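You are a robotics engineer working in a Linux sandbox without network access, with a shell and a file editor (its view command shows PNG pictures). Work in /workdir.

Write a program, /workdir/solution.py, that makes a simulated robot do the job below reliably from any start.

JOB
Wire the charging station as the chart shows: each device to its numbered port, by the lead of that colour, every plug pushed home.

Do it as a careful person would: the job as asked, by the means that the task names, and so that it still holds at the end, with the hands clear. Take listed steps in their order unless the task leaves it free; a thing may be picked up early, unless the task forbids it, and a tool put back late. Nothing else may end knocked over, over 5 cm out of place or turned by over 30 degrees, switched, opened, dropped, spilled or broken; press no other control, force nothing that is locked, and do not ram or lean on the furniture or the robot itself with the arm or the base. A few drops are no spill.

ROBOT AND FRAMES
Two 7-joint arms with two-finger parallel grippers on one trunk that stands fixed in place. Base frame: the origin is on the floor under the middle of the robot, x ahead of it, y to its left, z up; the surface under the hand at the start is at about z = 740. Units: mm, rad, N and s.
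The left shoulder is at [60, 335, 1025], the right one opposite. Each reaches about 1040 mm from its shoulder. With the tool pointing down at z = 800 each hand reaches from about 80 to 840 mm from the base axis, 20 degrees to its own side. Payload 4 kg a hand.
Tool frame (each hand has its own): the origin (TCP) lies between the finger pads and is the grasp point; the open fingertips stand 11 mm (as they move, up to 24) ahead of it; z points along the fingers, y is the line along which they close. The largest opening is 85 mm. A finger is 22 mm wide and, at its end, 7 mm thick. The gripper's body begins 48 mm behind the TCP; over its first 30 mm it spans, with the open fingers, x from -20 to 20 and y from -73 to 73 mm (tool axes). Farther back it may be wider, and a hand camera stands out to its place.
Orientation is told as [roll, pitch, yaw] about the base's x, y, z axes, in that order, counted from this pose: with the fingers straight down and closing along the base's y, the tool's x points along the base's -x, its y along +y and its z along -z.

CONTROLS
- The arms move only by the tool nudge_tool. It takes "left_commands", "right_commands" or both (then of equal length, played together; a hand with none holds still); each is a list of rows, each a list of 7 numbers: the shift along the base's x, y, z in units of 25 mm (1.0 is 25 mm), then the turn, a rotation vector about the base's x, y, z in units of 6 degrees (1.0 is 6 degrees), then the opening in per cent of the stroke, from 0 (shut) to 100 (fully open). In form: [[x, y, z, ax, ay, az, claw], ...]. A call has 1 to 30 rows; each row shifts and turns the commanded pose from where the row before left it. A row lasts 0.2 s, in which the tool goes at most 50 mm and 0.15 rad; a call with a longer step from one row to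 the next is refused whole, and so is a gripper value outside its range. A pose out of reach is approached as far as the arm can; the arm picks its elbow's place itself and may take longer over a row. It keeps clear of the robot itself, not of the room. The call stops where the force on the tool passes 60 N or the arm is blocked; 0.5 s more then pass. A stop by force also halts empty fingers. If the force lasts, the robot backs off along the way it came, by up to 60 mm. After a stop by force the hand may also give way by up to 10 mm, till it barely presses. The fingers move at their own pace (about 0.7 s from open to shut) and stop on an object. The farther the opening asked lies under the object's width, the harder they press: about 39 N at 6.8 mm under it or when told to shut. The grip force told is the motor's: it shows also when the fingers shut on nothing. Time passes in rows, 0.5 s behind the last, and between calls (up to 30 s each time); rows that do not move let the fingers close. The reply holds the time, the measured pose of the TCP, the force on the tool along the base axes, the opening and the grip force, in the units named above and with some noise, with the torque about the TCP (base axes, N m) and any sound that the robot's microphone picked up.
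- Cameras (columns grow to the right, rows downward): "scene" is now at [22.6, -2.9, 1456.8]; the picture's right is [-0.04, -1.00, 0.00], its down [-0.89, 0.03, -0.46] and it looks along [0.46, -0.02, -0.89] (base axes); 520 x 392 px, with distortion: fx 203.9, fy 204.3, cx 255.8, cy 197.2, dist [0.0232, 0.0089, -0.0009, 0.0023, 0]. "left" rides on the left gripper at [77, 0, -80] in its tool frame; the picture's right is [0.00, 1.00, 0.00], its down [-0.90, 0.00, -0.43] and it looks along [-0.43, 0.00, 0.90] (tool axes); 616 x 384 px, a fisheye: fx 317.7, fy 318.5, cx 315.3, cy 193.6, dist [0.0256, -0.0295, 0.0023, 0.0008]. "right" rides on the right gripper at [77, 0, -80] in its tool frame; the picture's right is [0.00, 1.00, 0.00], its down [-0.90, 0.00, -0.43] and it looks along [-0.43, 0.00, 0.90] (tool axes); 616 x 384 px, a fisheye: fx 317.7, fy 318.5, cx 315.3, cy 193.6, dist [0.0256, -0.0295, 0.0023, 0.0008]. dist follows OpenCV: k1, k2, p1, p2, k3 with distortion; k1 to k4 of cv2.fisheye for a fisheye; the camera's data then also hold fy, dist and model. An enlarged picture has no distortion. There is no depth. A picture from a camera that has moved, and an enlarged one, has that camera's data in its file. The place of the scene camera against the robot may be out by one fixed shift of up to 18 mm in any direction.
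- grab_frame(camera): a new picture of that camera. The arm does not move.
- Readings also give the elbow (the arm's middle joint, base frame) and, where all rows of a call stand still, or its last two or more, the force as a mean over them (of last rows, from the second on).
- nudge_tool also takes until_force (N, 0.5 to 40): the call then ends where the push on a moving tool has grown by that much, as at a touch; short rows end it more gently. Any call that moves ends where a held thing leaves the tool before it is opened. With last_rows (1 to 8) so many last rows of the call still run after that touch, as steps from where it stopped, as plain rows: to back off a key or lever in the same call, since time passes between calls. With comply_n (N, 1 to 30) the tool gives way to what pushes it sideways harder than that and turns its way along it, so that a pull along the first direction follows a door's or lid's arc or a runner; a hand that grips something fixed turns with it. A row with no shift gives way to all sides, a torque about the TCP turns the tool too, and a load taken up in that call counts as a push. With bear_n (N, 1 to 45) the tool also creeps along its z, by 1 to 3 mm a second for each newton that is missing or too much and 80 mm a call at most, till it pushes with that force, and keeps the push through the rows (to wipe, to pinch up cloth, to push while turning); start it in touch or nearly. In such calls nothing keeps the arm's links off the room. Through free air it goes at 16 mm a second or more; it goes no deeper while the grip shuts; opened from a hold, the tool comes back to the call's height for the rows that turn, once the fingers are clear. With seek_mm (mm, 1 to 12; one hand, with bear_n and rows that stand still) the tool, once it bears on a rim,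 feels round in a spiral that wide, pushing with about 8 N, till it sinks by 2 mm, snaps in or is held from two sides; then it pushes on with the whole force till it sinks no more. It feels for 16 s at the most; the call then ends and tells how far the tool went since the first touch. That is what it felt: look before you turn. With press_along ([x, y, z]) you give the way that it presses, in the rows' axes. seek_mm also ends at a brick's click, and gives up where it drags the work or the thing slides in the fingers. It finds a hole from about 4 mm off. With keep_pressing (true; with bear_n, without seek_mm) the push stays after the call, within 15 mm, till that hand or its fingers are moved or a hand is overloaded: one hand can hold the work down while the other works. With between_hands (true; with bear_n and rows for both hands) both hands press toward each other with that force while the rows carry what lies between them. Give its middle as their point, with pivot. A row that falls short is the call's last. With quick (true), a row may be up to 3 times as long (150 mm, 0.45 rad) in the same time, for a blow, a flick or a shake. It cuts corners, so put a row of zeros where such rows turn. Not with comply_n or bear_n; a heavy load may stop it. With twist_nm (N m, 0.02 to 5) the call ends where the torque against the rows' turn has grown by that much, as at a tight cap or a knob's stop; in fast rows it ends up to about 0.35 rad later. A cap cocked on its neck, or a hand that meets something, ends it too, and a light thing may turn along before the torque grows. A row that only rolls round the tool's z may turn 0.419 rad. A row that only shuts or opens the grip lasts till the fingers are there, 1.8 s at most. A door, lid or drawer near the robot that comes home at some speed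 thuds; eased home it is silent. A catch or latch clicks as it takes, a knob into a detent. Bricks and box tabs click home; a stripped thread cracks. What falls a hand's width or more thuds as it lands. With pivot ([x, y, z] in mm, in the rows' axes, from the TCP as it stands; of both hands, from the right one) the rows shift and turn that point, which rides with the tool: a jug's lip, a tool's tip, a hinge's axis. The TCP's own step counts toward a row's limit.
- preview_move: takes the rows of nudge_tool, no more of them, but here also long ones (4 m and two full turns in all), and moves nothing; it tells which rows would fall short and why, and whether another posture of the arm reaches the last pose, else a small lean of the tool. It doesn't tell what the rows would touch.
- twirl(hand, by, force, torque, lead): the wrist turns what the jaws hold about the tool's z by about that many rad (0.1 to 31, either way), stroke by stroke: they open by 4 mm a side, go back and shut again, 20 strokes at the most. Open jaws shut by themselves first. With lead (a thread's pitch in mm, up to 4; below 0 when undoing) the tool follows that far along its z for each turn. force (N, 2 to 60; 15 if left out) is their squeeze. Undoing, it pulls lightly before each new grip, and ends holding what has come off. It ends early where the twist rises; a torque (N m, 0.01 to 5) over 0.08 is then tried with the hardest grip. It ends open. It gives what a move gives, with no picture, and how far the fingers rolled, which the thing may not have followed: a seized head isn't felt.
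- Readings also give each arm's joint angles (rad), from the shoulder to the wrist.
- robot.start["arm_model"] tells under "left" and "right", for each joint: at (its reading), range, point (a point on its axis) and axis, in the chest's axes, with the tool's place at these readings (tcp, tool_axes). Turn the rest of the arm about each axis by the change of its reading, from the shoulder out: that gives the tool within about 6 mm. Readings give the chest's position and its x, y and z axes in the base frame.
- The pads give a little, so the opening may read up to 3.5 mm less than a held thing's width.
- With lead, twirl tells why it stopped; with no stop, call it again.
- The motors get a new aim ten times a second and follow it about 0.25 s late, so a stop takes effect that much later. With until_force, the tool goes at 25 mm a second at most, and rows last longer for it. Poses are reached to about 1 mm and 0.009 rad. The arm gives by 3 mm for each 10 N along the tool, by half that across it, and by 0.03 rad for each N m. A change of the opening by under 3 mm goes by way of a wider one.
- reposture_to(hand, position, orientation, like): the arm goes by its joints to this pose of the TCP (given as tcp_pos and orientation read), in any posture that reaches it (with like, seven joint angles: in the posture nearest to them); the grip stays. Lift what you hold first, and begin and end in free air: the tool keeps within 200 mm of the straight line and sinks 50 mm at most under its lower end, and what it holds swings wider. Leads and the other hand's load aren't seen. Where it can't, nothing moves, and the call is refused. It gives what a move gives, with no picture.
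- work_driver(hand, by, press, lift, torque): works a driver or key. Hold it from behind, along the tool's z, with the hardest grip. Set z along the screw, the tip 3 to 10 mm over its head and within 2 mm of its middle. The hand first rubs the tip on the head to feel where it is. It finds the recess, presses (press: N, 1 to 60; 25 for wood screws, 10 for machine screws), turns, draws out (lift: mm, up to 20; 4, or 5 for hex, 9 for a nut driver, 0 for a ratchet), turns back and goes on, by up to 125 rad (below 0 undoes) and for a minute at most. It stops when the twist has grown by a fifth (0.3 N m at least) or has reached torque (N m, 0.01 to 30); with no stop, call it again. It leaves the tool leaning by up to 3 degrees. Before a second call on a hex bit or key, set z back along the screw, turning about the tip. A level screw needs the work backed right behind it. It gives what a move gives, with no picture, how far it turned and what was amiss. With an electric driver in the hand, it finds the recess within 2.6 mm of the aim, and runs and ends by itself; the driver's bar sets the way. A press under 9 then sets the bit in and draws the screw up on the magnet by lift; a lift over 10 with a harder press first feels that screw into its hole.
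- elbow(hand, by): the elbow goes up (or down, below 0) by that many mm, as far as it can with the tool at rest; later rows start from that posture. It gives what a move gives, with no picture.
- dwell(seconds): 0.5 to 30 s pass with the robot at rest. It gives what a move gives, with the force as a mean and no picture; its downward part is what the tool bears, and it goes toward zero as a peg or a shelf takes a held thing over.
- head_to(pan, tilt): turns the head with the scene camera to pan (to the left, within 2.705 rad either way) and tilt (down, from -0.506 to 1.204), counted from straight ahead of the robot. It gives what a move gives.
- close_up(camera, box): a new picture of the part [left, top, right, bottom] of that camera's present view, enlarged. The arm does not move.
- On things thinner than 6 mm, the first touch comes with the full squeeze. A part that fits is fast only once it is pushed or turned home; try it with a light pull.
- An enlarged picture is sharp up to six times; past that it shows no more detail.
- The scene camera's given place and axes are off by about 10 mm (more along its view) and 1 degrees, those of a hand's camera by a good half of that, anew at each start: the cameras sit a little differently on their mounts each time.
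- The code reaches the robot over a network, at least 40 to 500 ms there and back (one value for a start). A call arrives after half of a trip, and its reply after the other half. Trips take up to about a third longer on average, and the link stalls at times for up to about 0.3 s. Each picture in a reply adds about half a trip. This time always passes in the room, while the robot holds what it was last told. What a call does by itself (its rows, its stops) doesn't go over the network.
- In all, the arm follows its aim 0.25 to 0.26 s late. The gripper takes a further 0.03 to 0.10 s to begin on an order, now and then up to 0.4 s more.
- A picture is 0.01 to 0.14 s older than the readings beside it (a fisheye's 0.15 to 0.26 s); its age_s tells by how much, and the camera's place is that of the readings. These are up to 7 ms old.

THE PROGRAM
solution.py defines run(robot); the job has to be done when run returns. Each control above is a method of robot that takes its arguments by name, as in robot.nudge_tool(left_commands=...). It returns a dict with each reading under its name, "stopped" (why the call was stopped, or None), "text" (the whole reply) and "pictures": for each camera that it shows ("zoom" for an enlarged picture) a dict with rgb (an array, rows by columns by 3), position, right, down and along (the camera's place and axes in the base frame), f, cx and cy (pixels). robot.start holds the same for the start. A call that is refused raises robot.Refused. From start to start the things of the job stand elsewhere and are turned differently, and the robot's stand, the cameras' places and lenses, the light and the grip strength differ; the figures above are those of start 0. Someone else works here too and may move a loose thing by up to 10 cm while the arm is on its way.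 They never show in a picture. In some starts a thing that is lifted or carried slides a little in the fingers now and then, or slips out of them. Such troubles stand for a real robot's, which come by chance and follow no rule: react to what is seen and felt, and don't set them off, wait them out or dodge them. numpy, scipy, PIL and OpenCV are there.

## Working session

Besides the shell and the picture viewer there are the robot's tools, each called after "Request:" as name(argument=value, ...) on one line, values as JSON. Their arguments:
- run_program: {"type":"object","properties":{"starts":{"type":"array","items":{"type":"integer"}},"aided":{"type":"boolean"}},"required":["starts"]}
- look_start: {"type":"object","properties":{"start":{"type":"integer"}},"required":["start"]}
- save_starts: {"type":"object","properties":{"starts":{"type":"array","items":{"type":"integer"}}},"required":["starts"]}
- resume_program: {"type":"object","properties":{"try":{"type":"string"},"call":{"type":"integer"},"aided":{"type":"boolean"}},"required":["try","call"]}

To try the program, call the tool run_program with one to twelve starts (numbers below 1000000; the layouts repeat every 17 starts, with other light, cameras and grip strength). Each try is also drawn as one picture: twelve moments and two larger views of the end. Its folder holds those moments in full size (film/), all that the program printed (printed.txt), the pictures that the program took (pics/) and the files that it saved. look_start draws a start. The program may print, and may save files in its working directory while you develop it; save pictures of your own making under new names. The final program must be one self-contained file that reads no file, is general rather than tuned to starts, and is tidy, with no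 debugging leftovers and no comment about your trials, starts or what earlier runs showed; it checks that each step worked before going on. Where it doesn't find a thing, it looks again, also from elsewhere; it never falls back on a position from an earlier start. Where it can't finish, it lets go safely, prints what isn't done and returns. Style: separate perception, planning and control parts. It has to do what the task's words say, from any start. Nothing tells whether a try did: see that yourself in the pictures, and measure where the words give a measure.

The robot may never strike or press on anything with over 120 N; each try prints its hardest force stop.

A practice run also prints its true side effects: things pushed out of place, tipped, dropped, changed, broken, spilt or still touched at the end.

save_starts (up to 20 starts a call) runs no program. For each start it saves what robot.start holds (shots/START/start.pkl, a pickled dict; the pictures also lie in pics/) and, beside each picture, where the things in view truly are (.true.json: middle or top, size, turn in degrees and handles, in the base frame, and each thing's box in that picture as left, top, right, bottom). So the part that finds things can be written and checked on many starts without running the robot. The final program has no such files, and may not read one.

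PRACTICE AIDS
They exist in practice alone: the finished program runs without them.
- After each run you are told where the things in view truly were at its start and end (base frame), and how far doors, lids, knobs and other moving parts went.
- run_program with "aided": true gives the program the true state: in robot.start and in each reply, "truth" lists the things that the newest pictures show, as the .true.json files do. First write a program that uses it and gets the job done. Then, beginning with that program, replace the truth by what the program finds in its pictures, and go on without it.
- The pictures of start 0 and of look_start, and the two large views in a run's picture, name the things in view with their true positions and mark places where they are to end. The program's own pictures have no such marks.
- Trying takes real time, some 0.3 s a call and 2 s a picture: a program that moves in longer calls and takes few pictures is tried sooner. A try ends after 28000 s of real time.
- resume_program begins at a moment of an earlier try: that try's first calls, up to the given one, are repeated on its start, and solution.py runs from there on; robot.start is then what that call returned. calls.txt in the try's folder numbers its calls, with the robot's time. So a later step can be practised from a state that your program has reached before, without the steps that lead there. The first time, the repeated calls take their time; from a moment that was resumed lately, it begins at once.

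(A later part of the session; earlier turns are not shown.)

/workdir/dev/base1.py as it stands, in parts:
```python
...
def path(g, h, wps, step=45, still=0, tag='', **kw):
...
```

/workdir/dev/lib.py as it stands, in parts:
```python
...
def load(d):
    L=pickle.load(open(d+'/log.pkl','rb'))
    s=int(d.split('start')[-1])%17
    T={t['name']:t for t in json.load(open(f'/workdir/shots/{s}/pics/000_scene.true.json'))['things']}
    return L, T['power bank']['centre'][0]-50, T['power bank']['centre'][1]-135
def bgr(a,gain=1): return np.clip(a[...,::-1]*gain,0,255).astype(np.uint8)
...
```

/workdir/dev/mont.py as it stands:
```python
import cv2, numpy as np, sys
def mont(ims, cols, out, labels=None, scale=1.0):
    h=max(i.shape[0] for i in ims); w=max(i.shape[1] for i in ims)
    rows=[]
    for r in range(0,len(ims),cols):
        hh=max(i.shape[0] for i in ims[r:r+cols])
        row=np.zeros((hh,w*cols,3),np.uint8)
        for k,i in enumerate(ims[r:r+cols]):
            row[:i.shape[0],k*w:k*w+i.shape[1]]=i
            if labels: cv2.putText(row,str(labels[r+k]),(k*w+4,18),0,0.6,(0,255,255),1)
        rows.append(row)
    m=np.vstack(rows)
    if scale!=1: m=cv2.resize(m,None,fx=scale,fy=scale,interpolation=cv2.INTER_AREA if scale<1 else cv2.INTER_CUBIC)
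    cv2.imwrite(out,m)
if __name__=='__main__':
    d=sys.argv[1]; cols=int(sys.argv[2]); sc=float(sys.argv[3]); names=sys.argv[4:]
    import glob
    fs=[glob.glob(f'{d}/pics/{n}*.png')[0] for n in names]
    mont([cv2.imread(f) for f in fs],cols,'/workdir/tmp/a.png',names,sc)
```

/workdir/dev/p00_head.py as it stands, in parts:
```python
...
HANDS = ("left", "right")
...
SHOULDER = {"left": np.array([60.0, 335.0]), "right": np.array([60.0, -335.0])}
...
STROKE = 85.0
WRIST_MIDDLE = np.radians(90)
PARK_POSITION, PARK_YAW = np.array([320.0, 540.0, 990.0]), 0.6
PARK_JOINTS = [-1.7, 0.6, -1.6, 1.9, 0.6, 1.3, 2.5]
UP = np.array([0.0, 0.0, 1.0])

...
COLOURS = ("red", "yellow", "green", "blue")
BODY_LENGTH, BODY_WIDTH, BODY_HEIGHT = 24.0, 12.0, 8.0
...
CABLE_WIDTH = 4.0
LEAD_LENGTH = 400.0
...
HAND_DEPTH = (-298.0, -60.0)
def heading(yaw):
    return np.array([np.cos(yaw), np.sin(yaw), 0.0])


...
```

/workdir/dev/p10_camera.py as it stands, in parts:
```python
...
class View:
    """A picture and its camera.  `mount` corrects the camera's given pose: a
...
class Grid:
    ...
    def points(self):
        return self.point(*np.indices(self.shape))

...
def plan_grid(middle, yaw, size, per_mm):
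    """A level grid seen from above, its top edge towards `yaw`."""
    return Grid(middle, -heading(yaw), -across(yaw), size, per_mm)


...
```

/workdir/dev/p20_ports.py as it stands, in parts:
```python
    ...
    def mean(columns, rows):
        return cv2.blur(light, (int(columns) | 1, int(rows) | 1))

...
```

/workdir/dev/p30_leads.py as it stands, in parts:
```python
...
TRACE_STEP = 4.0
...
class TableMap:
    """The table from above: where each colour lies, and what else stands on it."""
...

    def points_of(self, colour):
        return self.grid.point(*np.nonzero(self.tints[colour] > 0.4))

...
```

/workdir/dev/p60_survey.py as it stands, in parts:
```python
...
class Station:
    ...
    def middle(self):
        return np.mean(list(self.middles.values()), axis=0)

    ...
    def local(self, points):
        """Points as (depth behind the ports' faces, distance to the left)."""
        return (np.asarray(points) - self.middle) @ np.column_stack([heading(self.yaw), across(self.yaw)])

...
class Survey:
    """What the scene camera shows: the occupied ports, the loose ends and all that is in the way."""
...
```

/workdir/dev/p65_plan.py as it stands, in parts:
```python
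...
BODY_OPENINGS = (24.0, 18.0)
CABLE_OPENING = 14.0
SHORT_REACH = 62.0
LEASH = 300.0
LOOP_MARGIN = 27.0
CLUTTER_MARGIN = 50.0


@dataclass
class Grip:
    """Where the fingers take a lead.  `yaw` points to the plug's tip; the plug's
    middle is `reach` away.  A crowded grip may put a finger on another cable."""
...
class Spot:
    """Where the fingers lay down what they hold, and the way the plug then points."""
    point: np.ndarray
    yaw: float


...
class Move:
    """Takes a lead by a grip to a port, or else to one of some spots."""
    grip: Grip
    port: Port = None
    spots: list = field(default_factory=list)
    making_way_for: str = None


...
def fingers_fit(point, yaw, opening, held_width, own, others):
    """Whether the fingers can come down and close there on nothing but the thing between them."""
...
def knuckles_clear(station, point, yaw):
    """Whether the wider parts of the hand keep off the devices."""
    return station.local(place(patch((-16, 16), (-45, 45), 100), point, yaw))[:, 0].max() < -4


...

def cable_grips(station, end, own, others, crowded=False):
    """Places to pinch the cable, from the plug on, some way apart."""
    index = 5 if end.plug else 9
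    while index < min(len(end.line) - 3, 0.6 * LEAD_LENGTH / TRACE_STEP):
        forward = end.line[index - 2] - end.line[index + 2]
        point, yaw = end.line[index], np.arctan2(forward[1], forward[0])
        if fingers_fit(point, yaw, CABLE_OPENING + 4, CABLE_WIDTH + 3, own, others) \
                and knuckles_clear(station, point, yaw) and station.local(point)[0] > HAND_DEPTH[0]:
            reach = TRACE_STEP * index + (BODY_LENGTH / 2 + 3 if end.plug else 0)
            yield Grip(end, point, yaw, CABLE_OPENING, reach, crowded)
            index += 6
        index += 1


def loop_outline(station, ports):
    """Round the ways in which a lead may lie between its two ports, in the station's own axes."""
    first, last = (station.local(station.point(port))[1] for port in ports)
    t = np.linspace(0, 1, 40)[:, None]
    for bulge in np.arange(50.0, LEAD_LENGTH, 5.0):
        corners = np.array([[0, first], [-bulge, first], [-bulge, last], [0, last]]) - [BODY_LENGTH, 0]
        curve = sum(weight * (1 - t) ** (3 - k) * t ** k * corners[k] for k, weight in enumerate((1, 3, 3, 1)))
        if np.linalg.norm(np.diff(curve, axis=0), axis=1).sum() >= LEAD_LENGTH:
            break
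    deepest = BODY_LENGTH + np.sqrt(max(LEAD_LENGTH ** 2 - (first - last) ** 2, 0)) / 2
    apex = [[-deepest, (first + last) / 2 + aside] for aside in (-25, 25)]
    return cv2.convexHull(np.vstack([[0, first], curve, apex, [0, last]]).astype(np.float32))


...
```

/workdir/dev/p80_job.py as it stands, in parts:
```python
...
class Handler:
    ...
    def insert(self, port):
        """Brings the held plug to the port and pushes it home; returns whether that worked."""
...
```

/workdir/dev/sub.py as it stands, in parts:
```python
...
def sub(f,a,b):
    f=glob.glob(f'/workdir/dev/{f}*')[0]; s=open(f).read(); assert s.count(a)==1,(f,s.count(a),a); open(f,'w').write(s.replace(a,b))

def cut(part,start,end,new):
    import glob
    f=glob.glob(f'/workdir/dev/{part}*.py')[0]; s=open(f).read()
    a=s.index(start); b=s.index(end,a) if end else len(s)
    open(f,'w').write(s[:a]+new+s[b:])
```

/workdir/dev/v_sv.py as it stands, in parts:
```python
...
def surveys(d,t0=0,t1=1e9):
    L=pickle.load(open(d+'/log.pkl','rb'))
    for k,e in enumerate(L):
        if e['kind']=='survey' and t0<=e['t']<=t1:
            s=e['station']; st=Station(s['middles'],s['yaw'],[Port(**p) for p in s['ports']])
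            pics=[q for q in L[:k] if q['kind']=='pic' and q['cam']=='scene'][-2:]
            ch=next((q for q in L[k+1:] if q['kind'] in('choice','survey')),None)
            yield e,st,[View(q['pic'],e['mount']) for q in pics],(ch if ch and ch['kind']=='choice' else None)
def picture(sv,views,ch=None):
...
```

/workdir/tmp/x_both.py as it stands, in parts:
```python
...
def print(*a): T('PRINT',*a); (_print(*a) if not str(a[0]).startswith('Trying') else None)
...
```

```bash
cd /workdir; sed -n 186,200p dev/p80_job.py; cat dev/x_relay.py; cat dev/x_trace.py; cat dev/brief.sh; cat dev/v_sv.py dev/v_all.py dev/v_log.py; cat dev/sub.py dev/lib.py
```

```text
        self.arm.go(self.hover_pose(point, yaw), settle=2)
        view = self.arm.look(place(patch((-size / 2, size / 2), (-size / 2, size / 2), size), point, yaw))
        self.grey = table_grey(view.rgb)
        return TableMap(plan_grid(point, yaw, (size, size), 2.5), [view], 0.45)

    def check_grip(self, grip, turn, fixtures):
        """Looks at the lead from above and returns the grip as it has to be now."""
        colour = grip.end.colour
        level = TABLE_Z + (BODY_HEIGHT - 1 if grip.on_body else CABLE_WIDTH / 2)
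        table = self.look_down(at_height(grip.point, level), self.arm.wrist_yaw(grip.yaw + turn), 100)
        own = table.points_of(colour)[::4]
        others = np.vstack([fixtures, *(table.points_of(other)[::4] for other in COLOURS if other != colour)])
        if grip.on_body:
            plugs = [plug for plug in table.plugs(colour) if np.linalg.norm(plug.centre - grip.end.point) < 18]
            plug = min(plugs, key=lambda plug: np.linalg.norm(plug.centre - grip.end.point), default=None)
ARC=[(260,250),(260,230),(200,208),(130,185),(70,140),(25,80),(3,30),(0,9)]
def bend_of(sv,colour):
    ends=sv.ends[colour]; line=ends[0].line
    n=min(len(line)//2 if len(line)>90 else 51,len(line)-11)
    own=sv.lead_points[colour]; others=np.vstack([sv.fixtures,sv.clutter[:0],*(sv.lead_points[c] for c in COLOURS if c!=colour)])
    inward=line[n-10]+line[n+10]-2*line[n]; facing=np.arctan2(inward[1],inward[0])
    for i in sorted(range(n-9,n+10),key=lambda i:abs(i-n)):
        f=line[i-2]-line[i+2]; yaw=np.arctan2(f[1],f[0])
        if fingers_fit(line[i],yaw,CABLE_OPENING+4,CABLE_WIDTH+5,own,others):
            T('bend',colour,len(line),i-n,np.int32(sv.station.local(line[i])),round(facing,2),round(yaw,2))
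            return Grip(ends[0],line[i],yaw,CABLE_OPENING,200.0),facing,line[n]
    T('no bend',colour); return None
def way(grip,facing,apex,yaw,target,tf):
    turn=wrap(tf-facing); R=Rotation.from_rotvec(turn*UP)
    goal=target+R.apply(grip.point-apex)
    up=[pose(at_height(grip.point+a*heading(facing),GRIP_Z+z),yaw) for a,z in ((0,20),(30,110),(90,220),(110,255))]
    down=[pose(at_height(goal+a*heading(tf),GRIP_Z+z),yaw+turn) for a,z in ARC]
    return up,down
def relay(rig,st,hs,colour,targets):
    sv=take_survey(rig,st); b=bend_of(sv,colour)
    if not b: return
    grip,facing,apex=b
    for u,v,tf in targets:
        target=st.on_table((u,v))[0]
        for h in sorted(hs,key=lambda h:max(np.linalg.norm(p[:2]-SHOULDER[h.arm.name]) for p in (apex,target))):
            for yaw in sorted([h.arm.wrist_yaw(grip.yaw+t) for t in (0,np.pi)],key=lambda y:abs(y-h.arm.side*WRIST_MIDDLE)):
                up,down=way(grip,facing,apex,yaw,target,tf)
                if h.arm.reaches(pose(at_height(grip.point,HOVER_Z),yaw),pose(at_height(grip.point,GRIP_Z-5),yaw),*up,*down):
                    T('relay',colour,h.arm.name,round(yaw,2),(u,v,tf))
                    LOG.append(dict(kind='choice',point=grip.point,goal=target))
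                    turn=wrap(yaw-grip.yaw)
                    try:
                        h.arm.claw=grip.opening/STROKE*100
                        g=grip; h.arm.go(pose(at_height(grip.point,HOVER_Z),yaw)); h.take(g,turn)
                        up,down=way(g,facing,apex,h.arm.aim[5],target,tf)
                        h.arm.go(*up,down[0],step=25,settle=WAIT[0])
                        h.arm.go(*down[1:],step=WAIT[1])
                        h.put_down()
                    except Trouble as e: T('trouble',e)
                    h.withdraw(); return
    T('unreachable',colour)
WAIT=[8,15]
def _run(robot):
    rig=Rig(robot)
    for a in rig.arms.values(): a.park()
    st=find_station(rig); hs=[Handler(a,st) for a in rig.arms.values()]
    if st.middle[0]>620:
        a=rig.arms['left']; import re
        for z in (760,1015):
            for yaw in (0.8,1.57,2.35):
                for ang in range(-80,31,10):
                    def P(r,an=ang): return pose((60+r*np.cos(np.radians(an)),335+r*np.sin(np.radians(an)),z),yaw)
                    out=[]
                    for rs in (np.arange(390,140,-10),np.arange(560,800,10)):
                        via=[P(400,an) for an in (np.linspace(30,ang,3))]
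                        n=len(a.rows(via,900.,3.))
                        t=rig.call('preview_move',left_commands=a.rows(via+[P(r) for r in rs],900.,3.))['text']
                        m=re.search(r'rows? (\d+)',t)
                        out.append('all' if 'every row' in t else (int(rs[max(int(m.group(1))-n-2,0)]) if m else '?', t[:90] if ang%40==0 else ''))
                    T('MAP',z,yaw,ang,out)
        return
    k=int(round((st.middle[0]+st.middle[1])/10))
    if st.middle[1]<-80: WAIT[:]=[0,25]
    relay(rig,st,hs,'yellow',[(-285,300,0.),(-285,270,0.3),(-285,200,0.6),(-270,140,1.2)])
    relay(rig,st,hs,'blue',[(-285,-320,0.),(-285,-270,-0.3),(-285,-200,-0.6),(-270,-140,-1.2)])
    for k in range(2):
        relay(rig,st,hs,'red',[(-295,110,0.),(-295,60,0.2)])
        relay(rig,st,hs,'green',[(-295,-110,0.),(-295,-60,-0.2)])
    take_survey(rig,st)
import pickle, traceback, time
np.set_printoptions(precision=2, suppress=True, linewidth=200)
TXT=[]; LOG=[]; RIG=[]
def _t(): return RIG[0].readings['time_s'] if RIG else 0
def T(*a): TXT.append(f"{_t():6.1f} "+' '.join(str(x) for x in a))
_print=print
def print(*a): T('PRINT',*a); (_print(*a) if not str(a[0]).startswith('Trying') else None)
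_call=Rig.call; NC=[0]
def call(self,control,**kw):
    if not RIG: RIG.append(self)
    r=_call(self,control,**kw); NC[0]+=1
    if control=='nudge_tool':
        h='left' if 'left_commands' in kw else 'right'
        snd=[l for l in r['text'].splitlines() if l.startswith('heard')]
        T(f'   #{NC[0]}',h[0],r[h+'_tcp_pos'],r[h+'_orientation'],'F',r[h+'_ft_force'],'w',r[h+'_grip_width'],kw.get('until_force',''),(r['stopped'] or '').replace('the force on the tool changed by as much as was asked','FORCE')[:90].split(';')[0],*snd)
    elif control=='preview_move' and 'every row' not in r['text']: T('   preview',r['text'][:110])
    elif control=='reposture_to': T('   reposture',kw['hand'],r['stopped'])
    elif control=='close_up': LOG.append(dict(kind='pic',t=_t(),n=NC[0],cam=kw['camera'],pic=r['pictures']['zoom'],read={k:v for k,v in self.readings.items() if k not in('pictures','arm_model')}))
    return r
Rig.call=call
def spy(owner,name,fmt):
    f=getattr(owner,name) if owner else globals()[name]
    def g(*a,**k):
        r=f(*a,**k); T(name,fmt(r,*a)); return r
    setattr(owner,name,g) if owner else globals().__setitem__(name,g)
def _sv(r,rig,st):
    LOG.append(dict(kind='survey',t=_t(),n=NC[0],station=dict(middles=st.middles,yaw=st.yaw,ports=[dict(vars(p)) for p in st.ports]),mount=rig.scene_mount,mounts={h:a.mount for h,a in rig.arms.items()}))
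    return f'#{NC[0]} '+''.join(p.colour[0].upper() if p.home else (p.colour[0] if p.occupied else '.') for p in sorted(st.ports,key=lambda p:-p.offset[1]))+' '+' '.join(f"{c[0]}{np.int32(st.local(e.point))}{int(np.degrees(e.plug.yaw)) if e.plug else '?'}" for c in COLOURS for e in r.ends[c])
spy(None,'take_survey',_sv)
def _ch(r,job,sv):
    if r is None: return None
    h,m,spot,turn=r; LOG.append(dict(kind='choice',point=m.grip.point,goal=spot.point if spot else job.station.point(m.port)))
    return f"{h.arm.name} {m.grip.end.colour} {np.int32(job.station.local(m.grip.point))} reach {m.grip.reach} open {m.grip.opening} -> {m.port.name if m.port else (np.int32(job.station.local(spot.point)).tolist(),round(float(spot.yaw),2))} for {m.making_way_for}{' CROWDED' if m.grip.crowded else ''} turn {turn:.1f}"
spy(Job,'choose',_ch)
spy(None,'fit_charger',lambda r,*a:f'{len(a[0])} {r}')
spy(None,'find_station',lambda r,*a:f'{r.middles} {r.yaw:.4f} '+' '.join(f'{p.colour[0]}{p.offset}' for p in r.ports))
spy(None,'measure_hold',lambda r,*a:r and np.array([r.ahead,r.left,r.below,r.pitch]))
spy(Handler,'line_up',lambda r,h,p:r is not None and f'{r} vs plan {(r-h.port_pose(p,0))[:3]} slots {SL[-1]}')
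spy(Handler,'check_grip',lambda r,h,g,*a:f'{r.point-g.point} {wrap(r.yaw-g.yaw):.2f} open {r.opening}')
spy(Handler,'depth',lambda r,*a:round(r,2))
spy(Handler,'inspect',lambda r,h,p:f'{p.name} {r and (r.centre-h.station.point(p,h.arm.name))[:2]} {r and round(r.score,2)}')
SL=[]; _fs=find_slots
def find_slots(*a):
    r=_fs(*a); SL.append([round(c,2) for _,c in r]); return r
import os
MOST_STEPS=26
_fst=find_station
def find_station(rig):
    if rig.robot.start['time_s']>0:
        d,n=open('/workdir/tmp/resume.txt').read().split()
        e=[e for e in pickle.load(open(f'/workdir/runs/{d}/log.pkl','rb')) if e['kind']=='survey' and e['n']<=int(n)][-1]; s=e['station']
        rig.scene_mount=e['mount']
        for h,m in e['mounts'].items(): rig.arms[h].mount=m
        rig.turn_head(*HEAD_POSES[0])
        return Station(s['middles'],s['yaw'],[Port(**p) for p in s['ports']])
    return _fst(rig)
_run=run
def run(robot):
    if robot.start['time_s']>0:
        pics={h:robot.grab_frame(camera=h)['pictures'][h] for h in HANDS}
        robot.start.update(robot.dwell(seconds=0.5)); robot.start['pictures']=pics
    try: _run(robot)
    except Exception: T(traceback.format_exc()); raise
    finally:
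        open('log.txt','w').write('\n'.join(TXT)+'\n'); pickle.dump(LOG,open('log.pkl','wb'))
#!/bin/bash
# brief.sh rundir [full]: the steps of a run
if [ "$2" = full ]; then pat='XXXX'; else pat='measure_hold|line_up|check_grip|fit_charger|find_station|take_survey|inspect'; fi
grep -E -v '^ *[0-9.]+    [^ ]' $1/log.txt | grep -E -v "$pat" | sed 's/array(//g; s/, dtype=int32)//g; s/take_survey//; s/ for None//; s/ turn 0.0//; s/reach 3.5 //; s/open 24.0 //; s/the charger.s //; s/ from the left//; s/choose //' | cut -c1-170
grep -h heard $1/log.txt | grep -v 'heard: snap$' | sed 's/\[.*heard/heard/'
# v_sv.py rundir t0 t1 [scale] [cols]: the surveys of a run, redone with the present code
import sys; sys.path.insert(0,'/workdir/dev')
from lib import *
def surveys(d,t0=0,t1=1e9):
    L=pickle.load(open(d+'/log.pkl','rb'))
    for k,e in enumerate(L):
        if e['kind']=='survey' and t0<=e['t']<=t1:
            s=e['station']; st=Station(s['middles'],s['yaw'],[Port(**p) for p in s['ports']])
            pics=[q for q in L[:k] if q['kind']=='pic' and q['cam']=='scene'][-2:]
            ch=next((q for q in L[k+1:] if q['kind'] in('choice','survey')),None)
            yield e,st,[View(q['pic'],e['mount']) for q in pics],(ch if ch and ch['kind']=='choice' else None)
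def picture(sv,views,ch=None):
    st=sv.station
    g=plan_grid(st.on_table((-160,0))[0]+2*UP,st.yaw,(400,900),1.0); tm=TableMap(g,views)
    ends=[e for c in COLOURS for e in sv.ends[c]]
    im=draw(tm,[e.plug for e in ends if e.plug],[(e.point,(255,0,255)) for e in ends if not e.plug]+([(e.line[::3],(0,0,0) if k%2 else (255,255,255)) for k,e in enumerate(ends) if len(e.line)>12] if os.environ.get('LINES') else []))
    if ch:
        a,b=[tuple(int(x) for x in g.cell(ch[k])[::-1]) for k in('point','goal')]
        cv2.arrowedLine(im,a,b,(0,0,0),1,cv2.LINE_AA,0,0.05)
    return im
if __name__=='__main__':
    d,t0,t1=sys.argv[1],float(sys.argv[2]),float(sys.argv[3]); sc=float(sys.argv[4]) if len(sys.argv)>4 else 0.7; cols=int(sys.argv[5]) if len(sys.argv)>5 else 2
    ims=[];lab=[]
    for e,st,views,ch in surveys(d,t0,t1):
        ims.append(picture(Survey(st,views),views,ch)); lab.append(f"{e['t']:.0f} #{e['n']}")
    mont(ims,cols,'/workdir/tmp/a.png',lab,sc)
# v_all.py scale cols t0 t1 rundirs...: surveys of several runs
import sys; sys.path.insert(0,'/workdir/dev')
from lib import *
from v_sv import surveys,picture
sc,cols,t0,t1=float(sys.argv[1]),int(sys.argv[2]),float(sys.argv[3]),float(sys.argv[4]); ims=[];lab=[]
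for d in sys.argv[5:]:
    n=0
    for e,st,views,ch in surveys(d,t0,t1):
        ims.append(picture(Survey(st,views),views,ch)); lab.append(f"{d.split('start')[1]} {e['t']:.0f} #{e['n']}"); n+=1
    while n%cols: ims.append(ims[0]*0); lab.append(''); n+=1
mont(ims,cols,'/workdir/tmp/a.png',lab,sc)
# v_log.py rundir t0 t1 [cam] [scale] [cols]: montage of the logged close-ups
import sys; sys.path.insert(0,'/workdir/dev')
import pickle, numpy as np, cv2
from mont import mont
d,t0,t1=sys.argv[1],float(sys.argv[2]),float(sys.argv[3])
cam=sys.argv[4] if len(sys.argv)>4 else 'hand'; sc=float(sys.argv[5]) if len(sys.argv)>5 else 0.6; cols=int(sys.argv[6]) if len(sys.argv)>6 else 4
L=pickle.load(open(d+'/log.pkl','rb'))
P=[e for e in L if e['kind']=='pic' and t0<=e['t']<=t1 and (cam=='all' or (e['cam']=='scene')==(cam=='scene'))]
mont([np.ascontiguousarray(e['pic']['rgb'][...,::-1]) for e in P],cols,'/workdir/tmp/a.png',[f"{e['t']:.0f} {e['cam']} #{e['n']}" for e in P],sc)
print(len(P),[e['pic']['rgb'].shape for e in P][:6])
import glob
def sub(f,a,b):
    f=glob.glob(f'/workdir/dev/{f}*')[0]; s=open(f).read(); assert s.count(a)==1,(f,s.count(a),a); open(f,'w').write(s.replace(a,b))

def cut(part,start,end,new):
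    import glob
    f=glob.glob(f'/workdir/dev/{part}*.py')[0]; s=open(f).read()
    a=s.index(start); b=s.index(end,a) if end else len(s)
    open(f,'w').write(s[:a]+new+s[b:])
import glob,pickle,json,sys,os
sys.path.insert(0,'/workdir/dev')
from mont import mont
for _f in sorted(glob.glob('/workdir/dev/p[0-9]*_*.py')):
    exec(compile(open(_f).read(),_f,'exec'))
np.set_printoptions(precision=2, suppress=True, linewidth=170)
def load(d):
    L=pickle.load(open(d+'/log.pkl','rb'))
    s=int(d.split('start')[-1])%17
    T={t['name']:t for t in json.load(open(f'/workdir/shots/{s}/pics/000_scene.true.json'))['things']}
    return L, T['power bank']['centre'][0]-50, T['power bank']['centre'][1]-135
def bgr(a,gain=1): return np.clip(a[...,::-1]*gain,0,255).astype(np.uint8)
RUNS=sorted(glob.glob('/workdir/runs/009_*'))
def draw(tm, plugs=(), pts=()):
    im=bgr(tm.colours*110).copy(); g=tm.grid
    for p in plugs:
        q=place(np.array([[-12,-6],[12,-6],[19,0],[12,6],[-12,6.]]),p.centre,p.yaw); r,c=g.cell(q)
        cv2.polylines(im,[np.int32(np.c_[c,r]*16)],True,(255,255,255),1,cv2.LINE_AA,4)
        cv2.putText(im,f'{p.score:.2f}',(int(c[2])+6,int(r[2])),0,0.35,(255,255,0),1)
    for P,col in pts:
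        r,c=g.cell(np.atleast_2d(P))
        for a,b in zip(r,c): cv2.circle(im,(int(round(b)),int(round(a))),1 if len(r)>3 else 4,col,-1)
    return im
```

```bash
cd /workdir; ls runs; ls runs/021_start27 runs/020_start27; cat runs/021_start27/log.txt | head -60; cat tmp/x_rel.py | head -150
```

```text
002_start1
003_start0
004_start0
005_start0
006_start0
007_start1
007_start13
007_start7
008_start1
008_start13
008_start7
009_start11
009_start14
009_start16
009_start2
009_start22
009_start3
009_start4
009_start6
010_start7
011_start14
011_start2
011_start22
011_start4
012_start14
013_start0
013_start14
013_start2
014_start14
015_start14
016_start14
016_start2
016_start5
016_start7
017_start2
017_start7
018_start17
018_start18
018_start20
018_start21
018_start23
018_start25
018_start26
018_start27
018_start28
018_start29
018_start30
018_start31
019_start17
019_start18
019_start21
019_start27
019_start29
019_start31
020_start18
020_start19
020_start21
020_start25
020_start27
020_start31
021_start27
runs/020_start27:
calls.txt
film
film.png
log.pkl
log.txt
pics
printed.txt
solution.py

runs/021_start27:
calls.txt
film
film.png
log.pkl
log.txt
pics
printed.txt
solution.py
 183.3    #4 l [247.4, -2.3, 788.1] [0.002, 0.002, 2.227] F [0.6, -0.3, -0.1] w 45.9  
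 184.9    #7 l [247.2, -2.4, 809.3] [0.002, 0.003, 2.227] F [-0.9, -0.4, 0.2] w 45.9  
 186.8    #10 l [247.0, -1.5, 861.2] [0.0, 0.005, 2.227] F [-0.5, 0.0, 0.4] w 45.9  
 189.2    #13 l [246.9, -1.7, 860.7] [0.002, 0.003, 2.227] F [-0.9, -0.4, 0.2] w 85.1  
 191.5    #16 l [246.6, -1.5, 960.5] [0.002, 0.005, 2.227] F [1.0, -0.4, 0.6] w 85.1  
def _run(robot):
    rig=Rig(robot); a=rig.arms['left']; a.claw=0
    rig.head=None; rig.scene=rig.call('grab_frame',camera='scene')['pictures']['scene']
    def snap():
        p=a.measured[:3]
        rig.scene_close_up([[p[0]+x,p[1]+y,z] for x in (-40,200) for y in (-110,110) for z in (740,p[2])])
        ah,le,up=hand_axes(a.measured).T
        a.look([p+x*ah+y*le-20*up for x in (-60,50) for y in (-55,55)])
    h=Handler(a,None)
    a.claw=a.width/STROKE*100
    snap(); a.set_opening(46); snap()
    a.move(at_height(a.aim,810),step=25); snap()
    a.move(at_height(a.aim,860),step=25); snap()
    a.set_opening(85); snap()
    a.move(at_height(a.aim,960),step=25); snap()
```

```bash
cd /workdir; awk '$1>160 && $1<205' runs/020_start27/log.txt | cut -c1-200; python3 dev/v_log.py runs/021_start27 0 1000 all 0.45 4
```

```text
 161.4    #110 l [488.7, 221.3, 803.9] [-0.002, -0.005, 0.983] F [0.9, -0.3, -0.3] w 14.0  
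 163.3    #111 l [488.1, 221.5, 774.2] [-0.002, -0.005, 0.983] F [-0.3, -0.4, -0.6] w 14.0 3 
 165.7    #112 l [489.2, 222.2, 764.4] [-0.002, -0.007, 0.983] F [-0.4, -0.2, 0.5] w 13.8 3 stopped in row 8 (left hand): FORCE
 166.7    #113 l [491.4, 221.2, 764.6] [0.0, 0.005, 0.983] F [-0.2, 0.7, 0.3] w 14.1  
 168.2    #114 l [491.4, 221.5, 764.5] [0.0, 0.005, 0.983] F [0.7, 0.6, 0.0] w 2.9  
 173.5    #115 l [507.2, -2.7, 1014.3] [-0.004, 0.002, 2.234] F [0.1, 0.8, 0.2] w 2.9  
 177.7    #116 l [246.7, -2.3, 774.2] [-0.002, 0.003, 2.239] F [0.0, -0.9, 0.9] w 2.9  
 180.1    #117 l [246.7, -2.7, 764.3] [-0.002, 0.003, 2.239] F [-0.3, 0.7, 0.2] w 2.9 3 stopped in row 9 (left hand): FORCE
 181.7    #118 l [246.8, -2.8, 764.4] [-0.002, 0.003, 2.239] F [0.4, 0.3, 0.3] w 14.8  
 183.4    #119 l [247.3, -2.5, 785.9] [-0.002, 0.003, 2.239] F [0.4, -1.1, 0.0] w 14.8 3 
 185.5    #120 l [247.4, -2.5, 785.9] [-0.002, 0.003, 2.239] F [-0.2, -0.4, 0.9] w 46.0  
 186.8    #121 l [247.0, -3.2, 858.5] [-0.002, 0.005, 2.241] F [1.0, -0.9, -0.1] w 46.0  
 191.7    #122 l [321.1, 540.6, 990.6] [-0.002, -0.003, 0.599] F [-0.4, -0.2, -0.7] w 46.0  
 191.7 take_survey #124 ........ r[-262  275]-95 r[-287  297]-73 y[-70 360]12 y[-94 308]19 g[-45 -10]3 g[-46  44]5 b[-220 -338]-63 b[-123 -269]-56
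 191.7 bend green 110 0 [-244   22] -0.44 -2.1
 191.7    preview right hand would fall short: row 16 (row 16: joint 4 at its end (1 is at the shoulder); short by 19.0 mm and 0
 191.7    preview right hand would fall short: row 9, 10, 11, 16 (row 9: joint 6, 7 at its end (1 is at the shoulder); short by 
 191.7    preview left hand would fall short: row 10, 11, 12 (row 10: joint 4 at its end (1 is at the shoulder); short by 38.0 m
 191.7    preview left hand would fall short: row 11, 12, 13 (row 11: joint 4 at its end (1 is at the shoulder); short by 41.0 m
 191.7 relay green right -2.1 (-295, -60, -0.2)
 198.2    #130 r [296.3, -84.9, 857.6] [-0.001, -0.002, -2.098] F [-0.4, 0.4, 0.6] w 14.2  
 199.6    #131 r [295.9, -85.6, 801.1] [-0.004, 0.0, -2.096] F [0.5, 0.5, 0.2] w 14.2  
 201.5    #132 r [295.8, -86.4, 771.5] [-0.004, 0.0, -2.095] F [0.5, 0.3, -0.3] w 14.2 3 
 203.7    #133 r [296.2, -86.1, 764.3] [-0.002, 0.002, -2.096] F [0.6, 0.1, 0.4] w 14.2 3 stopped in row 7 (right hand): FORCE
 204.6    #134 r [296.3, -87.0, 764.1] [-0.002, 0.002, -2.096] F [-0.3, -0.1, -0.3] w 14.2  
12 [(392, 520, 3), (616, 616, 3), (392, 520, 3), (616, 616, 3), (392, 520, 3), (616, 616, 3)]
```

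View /workdir/tmp/a.png

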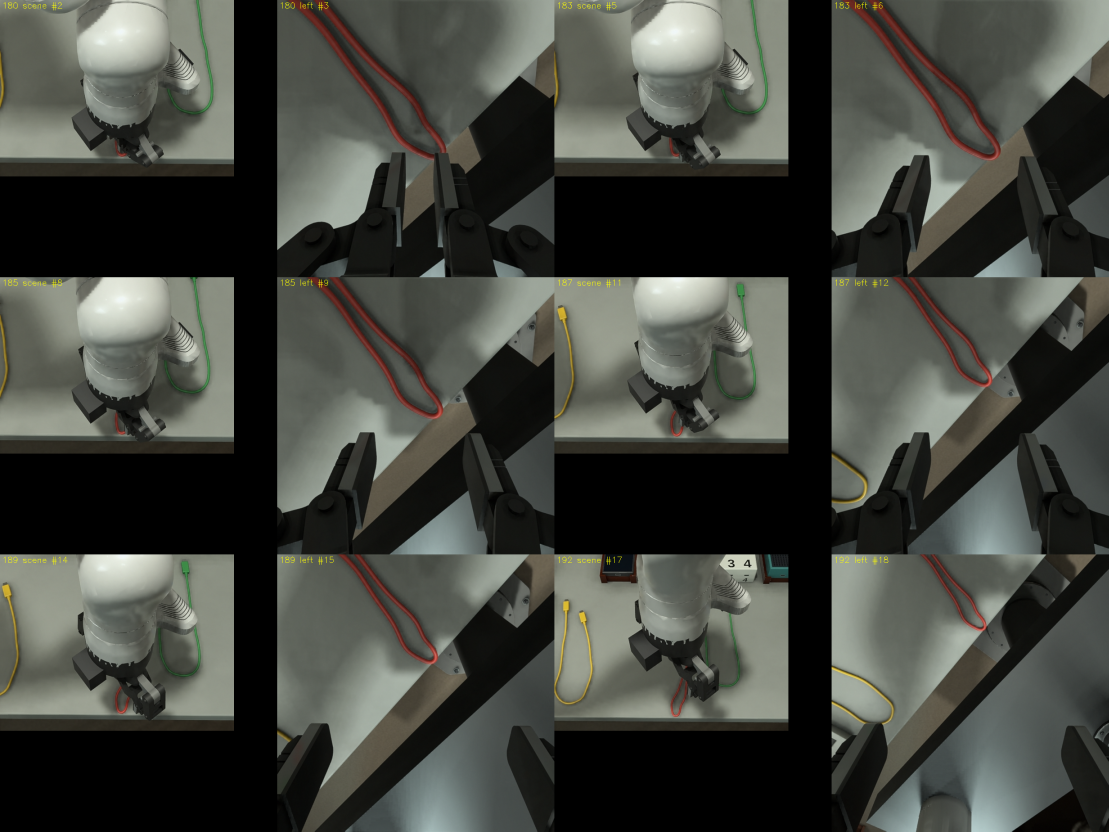

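```bash
cd /workdir; cat > dev/v_first.py <<'E'
import sys; sys.path.insert(0,'/workdir/dev')
from lib import *
from v_sv import surveys,picture
def firsts():
    best={}
    for d in sorted(glob.glob('/workdir/runs/0*_start*')):
        if os.path.exists(d+'/log.pkl') and int(d.split('/')[-1][:3])>=11: best.setdefault(int(d.split('start')[-1])%17,[]).append(d)
    for k in sorted(best):
        for d in best[k][::-1]:
            try: s=next(surveys(d,0,120),None)
            except Exception as e: s=None
            if s: yield k,d,s; break
if __name__=='__main__':
    ims=[];lab=[]
    for k,d,(e,st,views,ch) in firsts():
        ims.append(picture(Survey(st,views),views)); lab.append(f"{k} {st.middle[:2].round()}")
    mont(ims,3,'/workdir/tmp/a.png',lab,0.62); print(lab)
E
python3 dev/v_first.py
```

```text
['0 [489. -60.]', '1 [540. -10.]', '2 [639.  40.]', '3 [ 540. -110.]', '4 [540.  -9.]', '5 [539. -60.]', '6 [489. -10.]', '7 [490. -10.]', '8 [589. -10.]', '9 [540. -10.]', '10 [ 540. -110.]', '11 [590.  40.]', '12 [539. -10.]', '13 [ 490. -110.]', '14 [ 590. -110.]']
```

View /workdir/tmp/a.png

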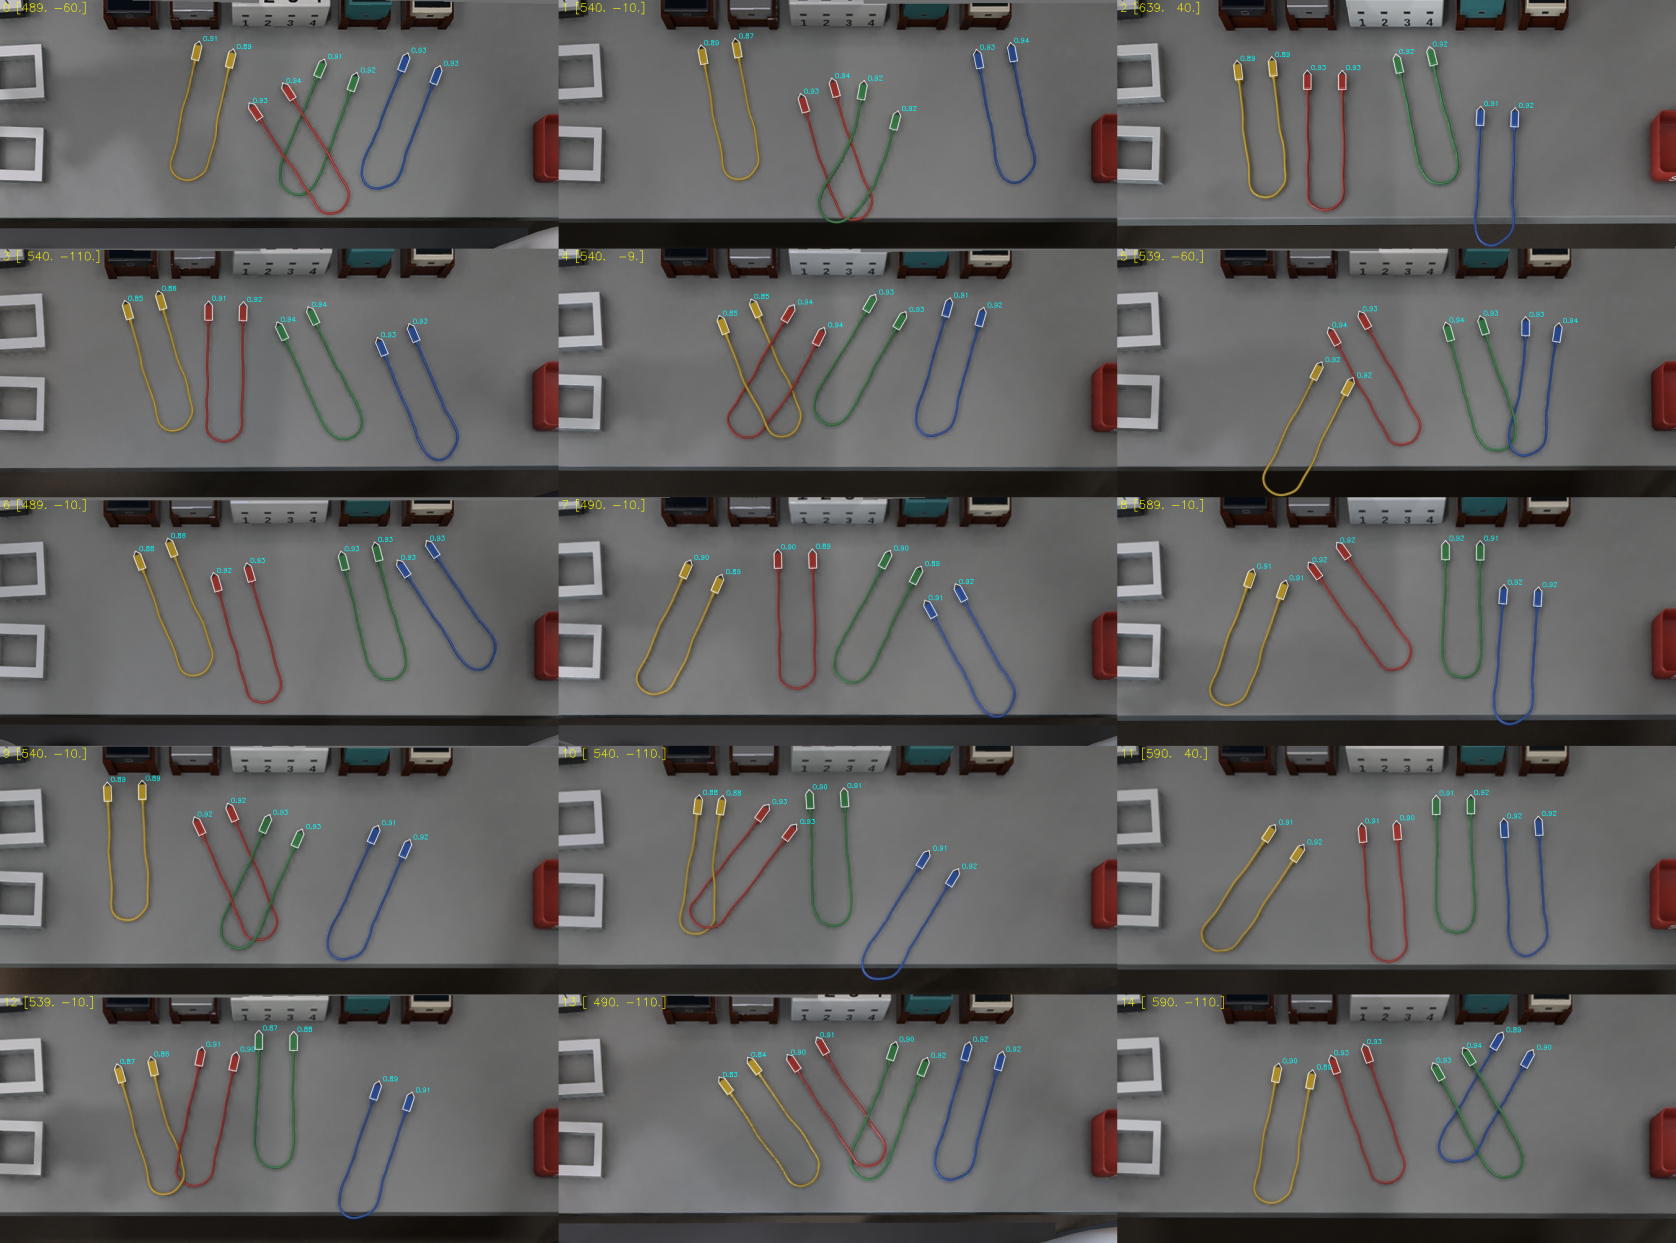

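```bash
cd /workdir; cat > tmp/t.py <<'E'
import sys; sys.path.insert(0,'/workdir/dev')
from lib import *
ims=[];lab=[]
for d in sorted(glob.glob('runs/019_*')):
    L=pickle.load(open(d+'/log.pkl','rb')); sv=None; ch=None
    for e in L:
        if e['kind']=='survey': sv=e
        if e['kind']=='choice': ch=e
        if e['kind']=='pic' and e['cam']!='scene' and sv and ch:
            v=View(e['pic'],sv['mounts'][e['cam']]); p=ch['point']
            u=p[0]-np.mean([m[0] for m in sv['station']['middles'].values()])
            if u<-270:
                g=plan_grid(p,0,(100,100),2.5)
                tm=TableMap(g,[v],0.45); t7=TableMap(g,[v],0.7)
                def col(t): 
                    o=np.zeros(g.shape+(3,))
                    for c,k in zip(COLOURS,((0,0,255),(0,255,255),(0,255,0),(255,0,0))): o+=np.where(t.tints[c]>0.7,1,np.where(t.tints[c]>0.4,0.45,0))[...,None]*k
                    return o.astype(np.uint8)
                ims.append(np.hstack([bgr(tm.colours*110),col(tm),col(t7)])); lab.append(f"{d[-2:]} {e['t']:.0f} {u:.0f}")
            ch=None
print(len(ims)); mont(ims[:18],3,'tmp/a.png',lab,0.7)
E
python3 tmp/t.py
```

```text
9
```

View /workdir/tmp/a.png

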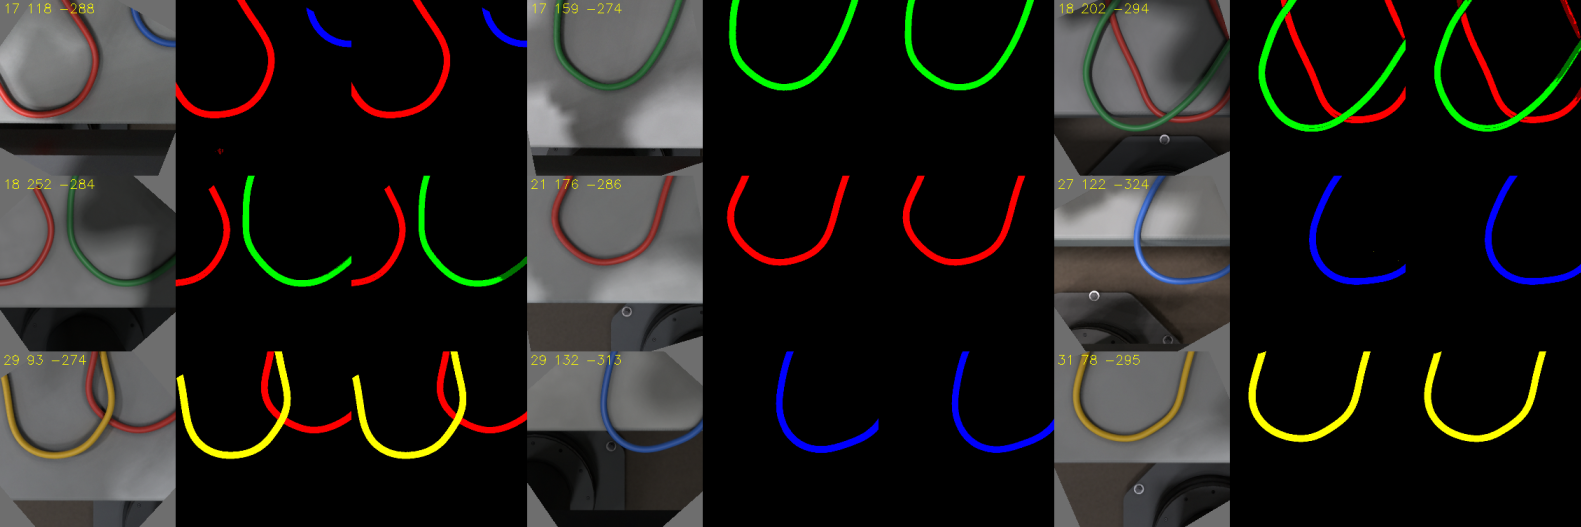

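```bash
cd /workdir; mkdir -p tmp/bak1 && cp dev/p*.py tmp/bak1/; cat > tmp/e.py <<'E'
import sys; sys.path.insert(0,'/workdir/dev')
from sub import *
sub('p30','''    def points_of(self, colour):
        return self.grid.point(*np.nonzero(self.tints[colour] > 0.4))''','''    def points_of(self, colour, least=0.4):
        return self.grid.point(*np.nonzero(self.tints[colour] > least))''')

sub('p00','''WRIST_MIDDLE = np.radians(90)
''','''WRIST_MIDDLE = np.radians(90)
# How far from its shoulder a hand that points down can be: near the table, and at the shoulder's height.
LOW_REACH, HIGH_REACH = (242.0, 725.0), 662.0
''')

sub('p65','''CABLE_OPENING = 14.0
''','''CABLE_OPENINGS = (22.0, 14.0)
''')
sub('p65','''CLUTTER_MARGIN = 50.0
''','''CLUTTER_MARGIN = 50.0
# A lead that is laid down by its bend: how far ahead its plugs touch down, and where they come to lie.
TOUCH_DOWN = 260.0
LAID_LENGTH, LAID_HALF_WIDTH = 200.0, 42.0
MOST_LIFTS_IN_A_ROW = 3
''')
sub('p65','''    """Where the fingers lay down what they hold, and the way the plug then points."""''',
 '''    """A place on the table, and the way that the plugs point from there."""''')
sub('p65','''    """Takes a lead by a grip to a port, or else to one of some spots."""
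    grip: Grip
    port: Port = None
    spots: list = field(default_factory=list)
''','''    """Takes a lead by a grip to a port, or else to one of some spots.  A lead that
    is taken near its `bend` is lifted whole, and the spots are for the bend."""
    grip: Grip
    port: Port = None
    spots: list = field(default_factory=list)
    bend: Spot = None
''')
cut('p65','def cable_grips(','def loop_outline','''def pinch(station, end, index, own, others, crowded=False):
    """The grip on the cable at a point of an end's line, if there is room for it."""
    forward = end.line[index - 2] - end.line[index + 2]
    point, yaw = end.line[index], np.arctan2(forward[1], forward[0])
    reach = TRACE_STEP * index + (BODY_LENGTH / 2 + 3 if end.plug else 0)
    if knuckles_clear(station, point, yaw) \\
            and fingers_fit(point, yaw, CABLE_OPENINGS[-1] + 4, CABLE_WIDTH + 6, own, others):
        return Grip(end, point, yaw, CABLE_OPENINGS[-1], reach, crowded)
    return None


def cable_grips(station, end, own, others, crowded=False):
    """Places to pinch the cable, from the plug on, some way apart."""
    index = 5 if end.plug else 9
    while index < min(len(end.line) - 3, 0.6 * LEAD_LENGTH / TRACE_STEP):
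        grip = pinch(station, end, index, own, others, crowded)
        if grip and station.local(grip.point)[0] > HAND_DEPTH[0]:
            yield grip
            index += 6
        index += 1


def middle_of(ends):
    """The better traced end of a loose lead and the index of the lead's middle on its line, or None."""
    whole = (LEAD_LENGTH + 2 * BODY_LENGTH) / TRACE_STEP
    end = max(ends, key=lambda end: len(end.line))
    if len(end.line) > 0.8 * whole:
        return end, len(end.line) // 2 - (3 if end.plug else 0)
    return (end, int(whole / 2) - 4) if end.plug and len(end.line) > 0.6 * whole else None


def bend_at(line, index):
    inward = line[index - 12] + line[index + 12] - 2 * line[index]
    return Spot(line[index], np.arctan2(inward[1], inward[0]))


def legs_cross(line):
    """Whether a lead touches or crosses itself."""
    near = np.array(list(cKDTree(line[:, :2]).query_pairs(9.0))).reshape(-1, 2)
    return bool(np.any(np.abs(near[:, 0] - near[:, 1]) > 12))


def in_reach(hand, low, high):
    """A first guess at whether a hand gets down to the points `low` and high above the points `high`."""
    down, up = (np.linalg.norm(points[..., :2] - SHOULDER[hand], axis=-1) for points in (low, high))
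    return (down > LOW_REACH[0]) & (down < LOW_REACH[1]) & (up < HIGH_REACH)


''')
open('/workdir/tmp/ok','w')
E
python3 tmp/e.py; cat > tmp/t.py <<'E'
import sys; sys.path.insert(0,'/workdir/dev')
from lib import *
from v_first import firsts
for k,d,(e,st,views,ch) in firsts():
    sv=Survey(st,views); out=[]
    for c in COLOURS:
        ends=sv.ends[c]; end,n=middle_of(ends); b=bend_at(end.line,n)
        mid=np.mean([e.point for e in ends],axis=0); dv=mid-b.point
        far=np.argmax(np.linalg.norm(end.line-mid,axis=1))
        out.append(f"{c[0]} {len(ends[0].line)},{len(ends[1].line)} n{n} far{far} f{b.yaw:.2f}/{np.arctan2(dv[1],dv[0]):.2f} {''.join(h[0] for h in HANDS if in_reach(h,b.point,b.point+110*heading(b.yaw))) or 'NONE'} {'X' if legs_cross(end.line) else ''}")
    print(k,' | '.join(out))
E
python3 tmp/t.py
```

```text
0 r 112,112 n53 far52 f0.36/0.54 l  | y 111,111 n52 far52 f-0.25/-0.23 lr  | g 110,110 n52 far50 f-0.49/-0.39 lr  | b 111,111 n52 far52 f-0.48/-0.39 l 
1 r 112,112 n53 far53 f0.30/0.32 lr  | y 112,112 n53 far52 f0.24/0.20 lr  | g 109,109 n51 far54 f-0.71/-0.46 lr  | b 111,111 n52 far53 f0.08/0.18 NONE 
2 r 112,112 n53 far52 f-0.15/-0.01 lr  | y 112,112 n53 far51 f-0.08/0.08 l  | g 110,110 n52 far51 f0.36/0.25 lr  | b 111,111 n52 far52 f-0.14/-0.05 lr 
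3 r 112,112 n53 far51 f-0.15/-0.03 lr  | y 112,112 n53 far53 f0.10/0.25 lr  | g 110,110 n52 far50 f0.35/0.43 lr  | b 110,110 n52 far53 f0.28/0.38 NONE 
4 r 112,112 n53 far51 f-0.80/-0.58 lr  | y 112,112 n53 far53 f0.27/0.39 lr  | g 110,110 n52 far51 f-0.40/-0.50 lr  | b 111,111 n52 far53 f-0.38/-0.29 lr 
5 r 112,112 n53 far52 f0.59/0.51 lr  | y 112,112 n53 far52 f-0.38/-0.46 r  | g 110,110 n52 far52 f0.32/0.30 l  | b 110,110 n52 far51 f-0.34/-0.17 NONE 
6 r 112,112 n53 far52 f0.11/0.26 lr  | y 111,111 n52 far51 f0.37/0.37 lr  | g 110,110 n52 far50 f0.19/0.24 l  | b 111,111 n52 far51 f0.58/0.59 NONE 
7 r 112,112 n53 far52 f0.11/0.03 lr  | y 111,111 n52 far51 f-0.45/-0.43 r  | g 110,110 n52 far51 f-0.34/-0.45 lr  | b 111,111 n52 far52 f0.38/0.48 l 
8 r 112,112 n53 far52 f0.73/0.63 lr  | y 111,111 n52 far51 f-0.35/-0.34 lr  | g 110,110 n52 far52 f0.11/0.01 lr  | b 111,111 n52 far51 f-0.09/-0.07 lr 
9 r 112,112 n53 far52 f0.23/0.38 lr  | y 112,112 n53 far51 f0.13/0.06 l  | g 109,109 n51 far51 f-0.45/-0.42 lr  | b 111,111 n52 far52 f-0.53/-0.43 lr 
10 r 111,111 n52 far52 f-0.71/-0.66 lr  | y 112,112 n53 far51 f0.05/-0.09 lr  | g 110,110 n52 far51 f-0.02/0.04 lr  | b 111,111 n52 far53 f-0.65/-0.57 l 
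11 r 112,112 n53 far52 f0.17/0.09 lr  | y 111,111 n52 far51 f-0.73/-0.62 l  | g 110,110 n52 far50 f-0.05/0.01 lr  | b 111,111 n52 far53 f-0.04/0.05 lr 
12 r 112,112 n53 far51 f-0.05/-0.18 lr  | y 111,111 n52 far51 f0.21/0.27 lr  | g 110,110 n52 far50 f-0.11/-0.04 lr  | b 111,111 n52 far53 f-0.43/-0.34 lr 
13 r 111,111 n52 far52 f0.48/0.56 lr  | y 112,112 n53 far53 f0.40/0.57 lr  | g 110,110 n52 far49 f-0.54/-0.40 lr  | b 111,111 n52 far52 f-0.38/-0.29 NONE 
14 r 112,112 n53 far52 f0.18/0.31 lr  | y 112,112 n53 far51 f-0.11/-0.18 lr  | g 110,110 n52 far50 f0.38/0.48 r  | b 111,111 n52 far53 f-0.65/-0.54 r 
```

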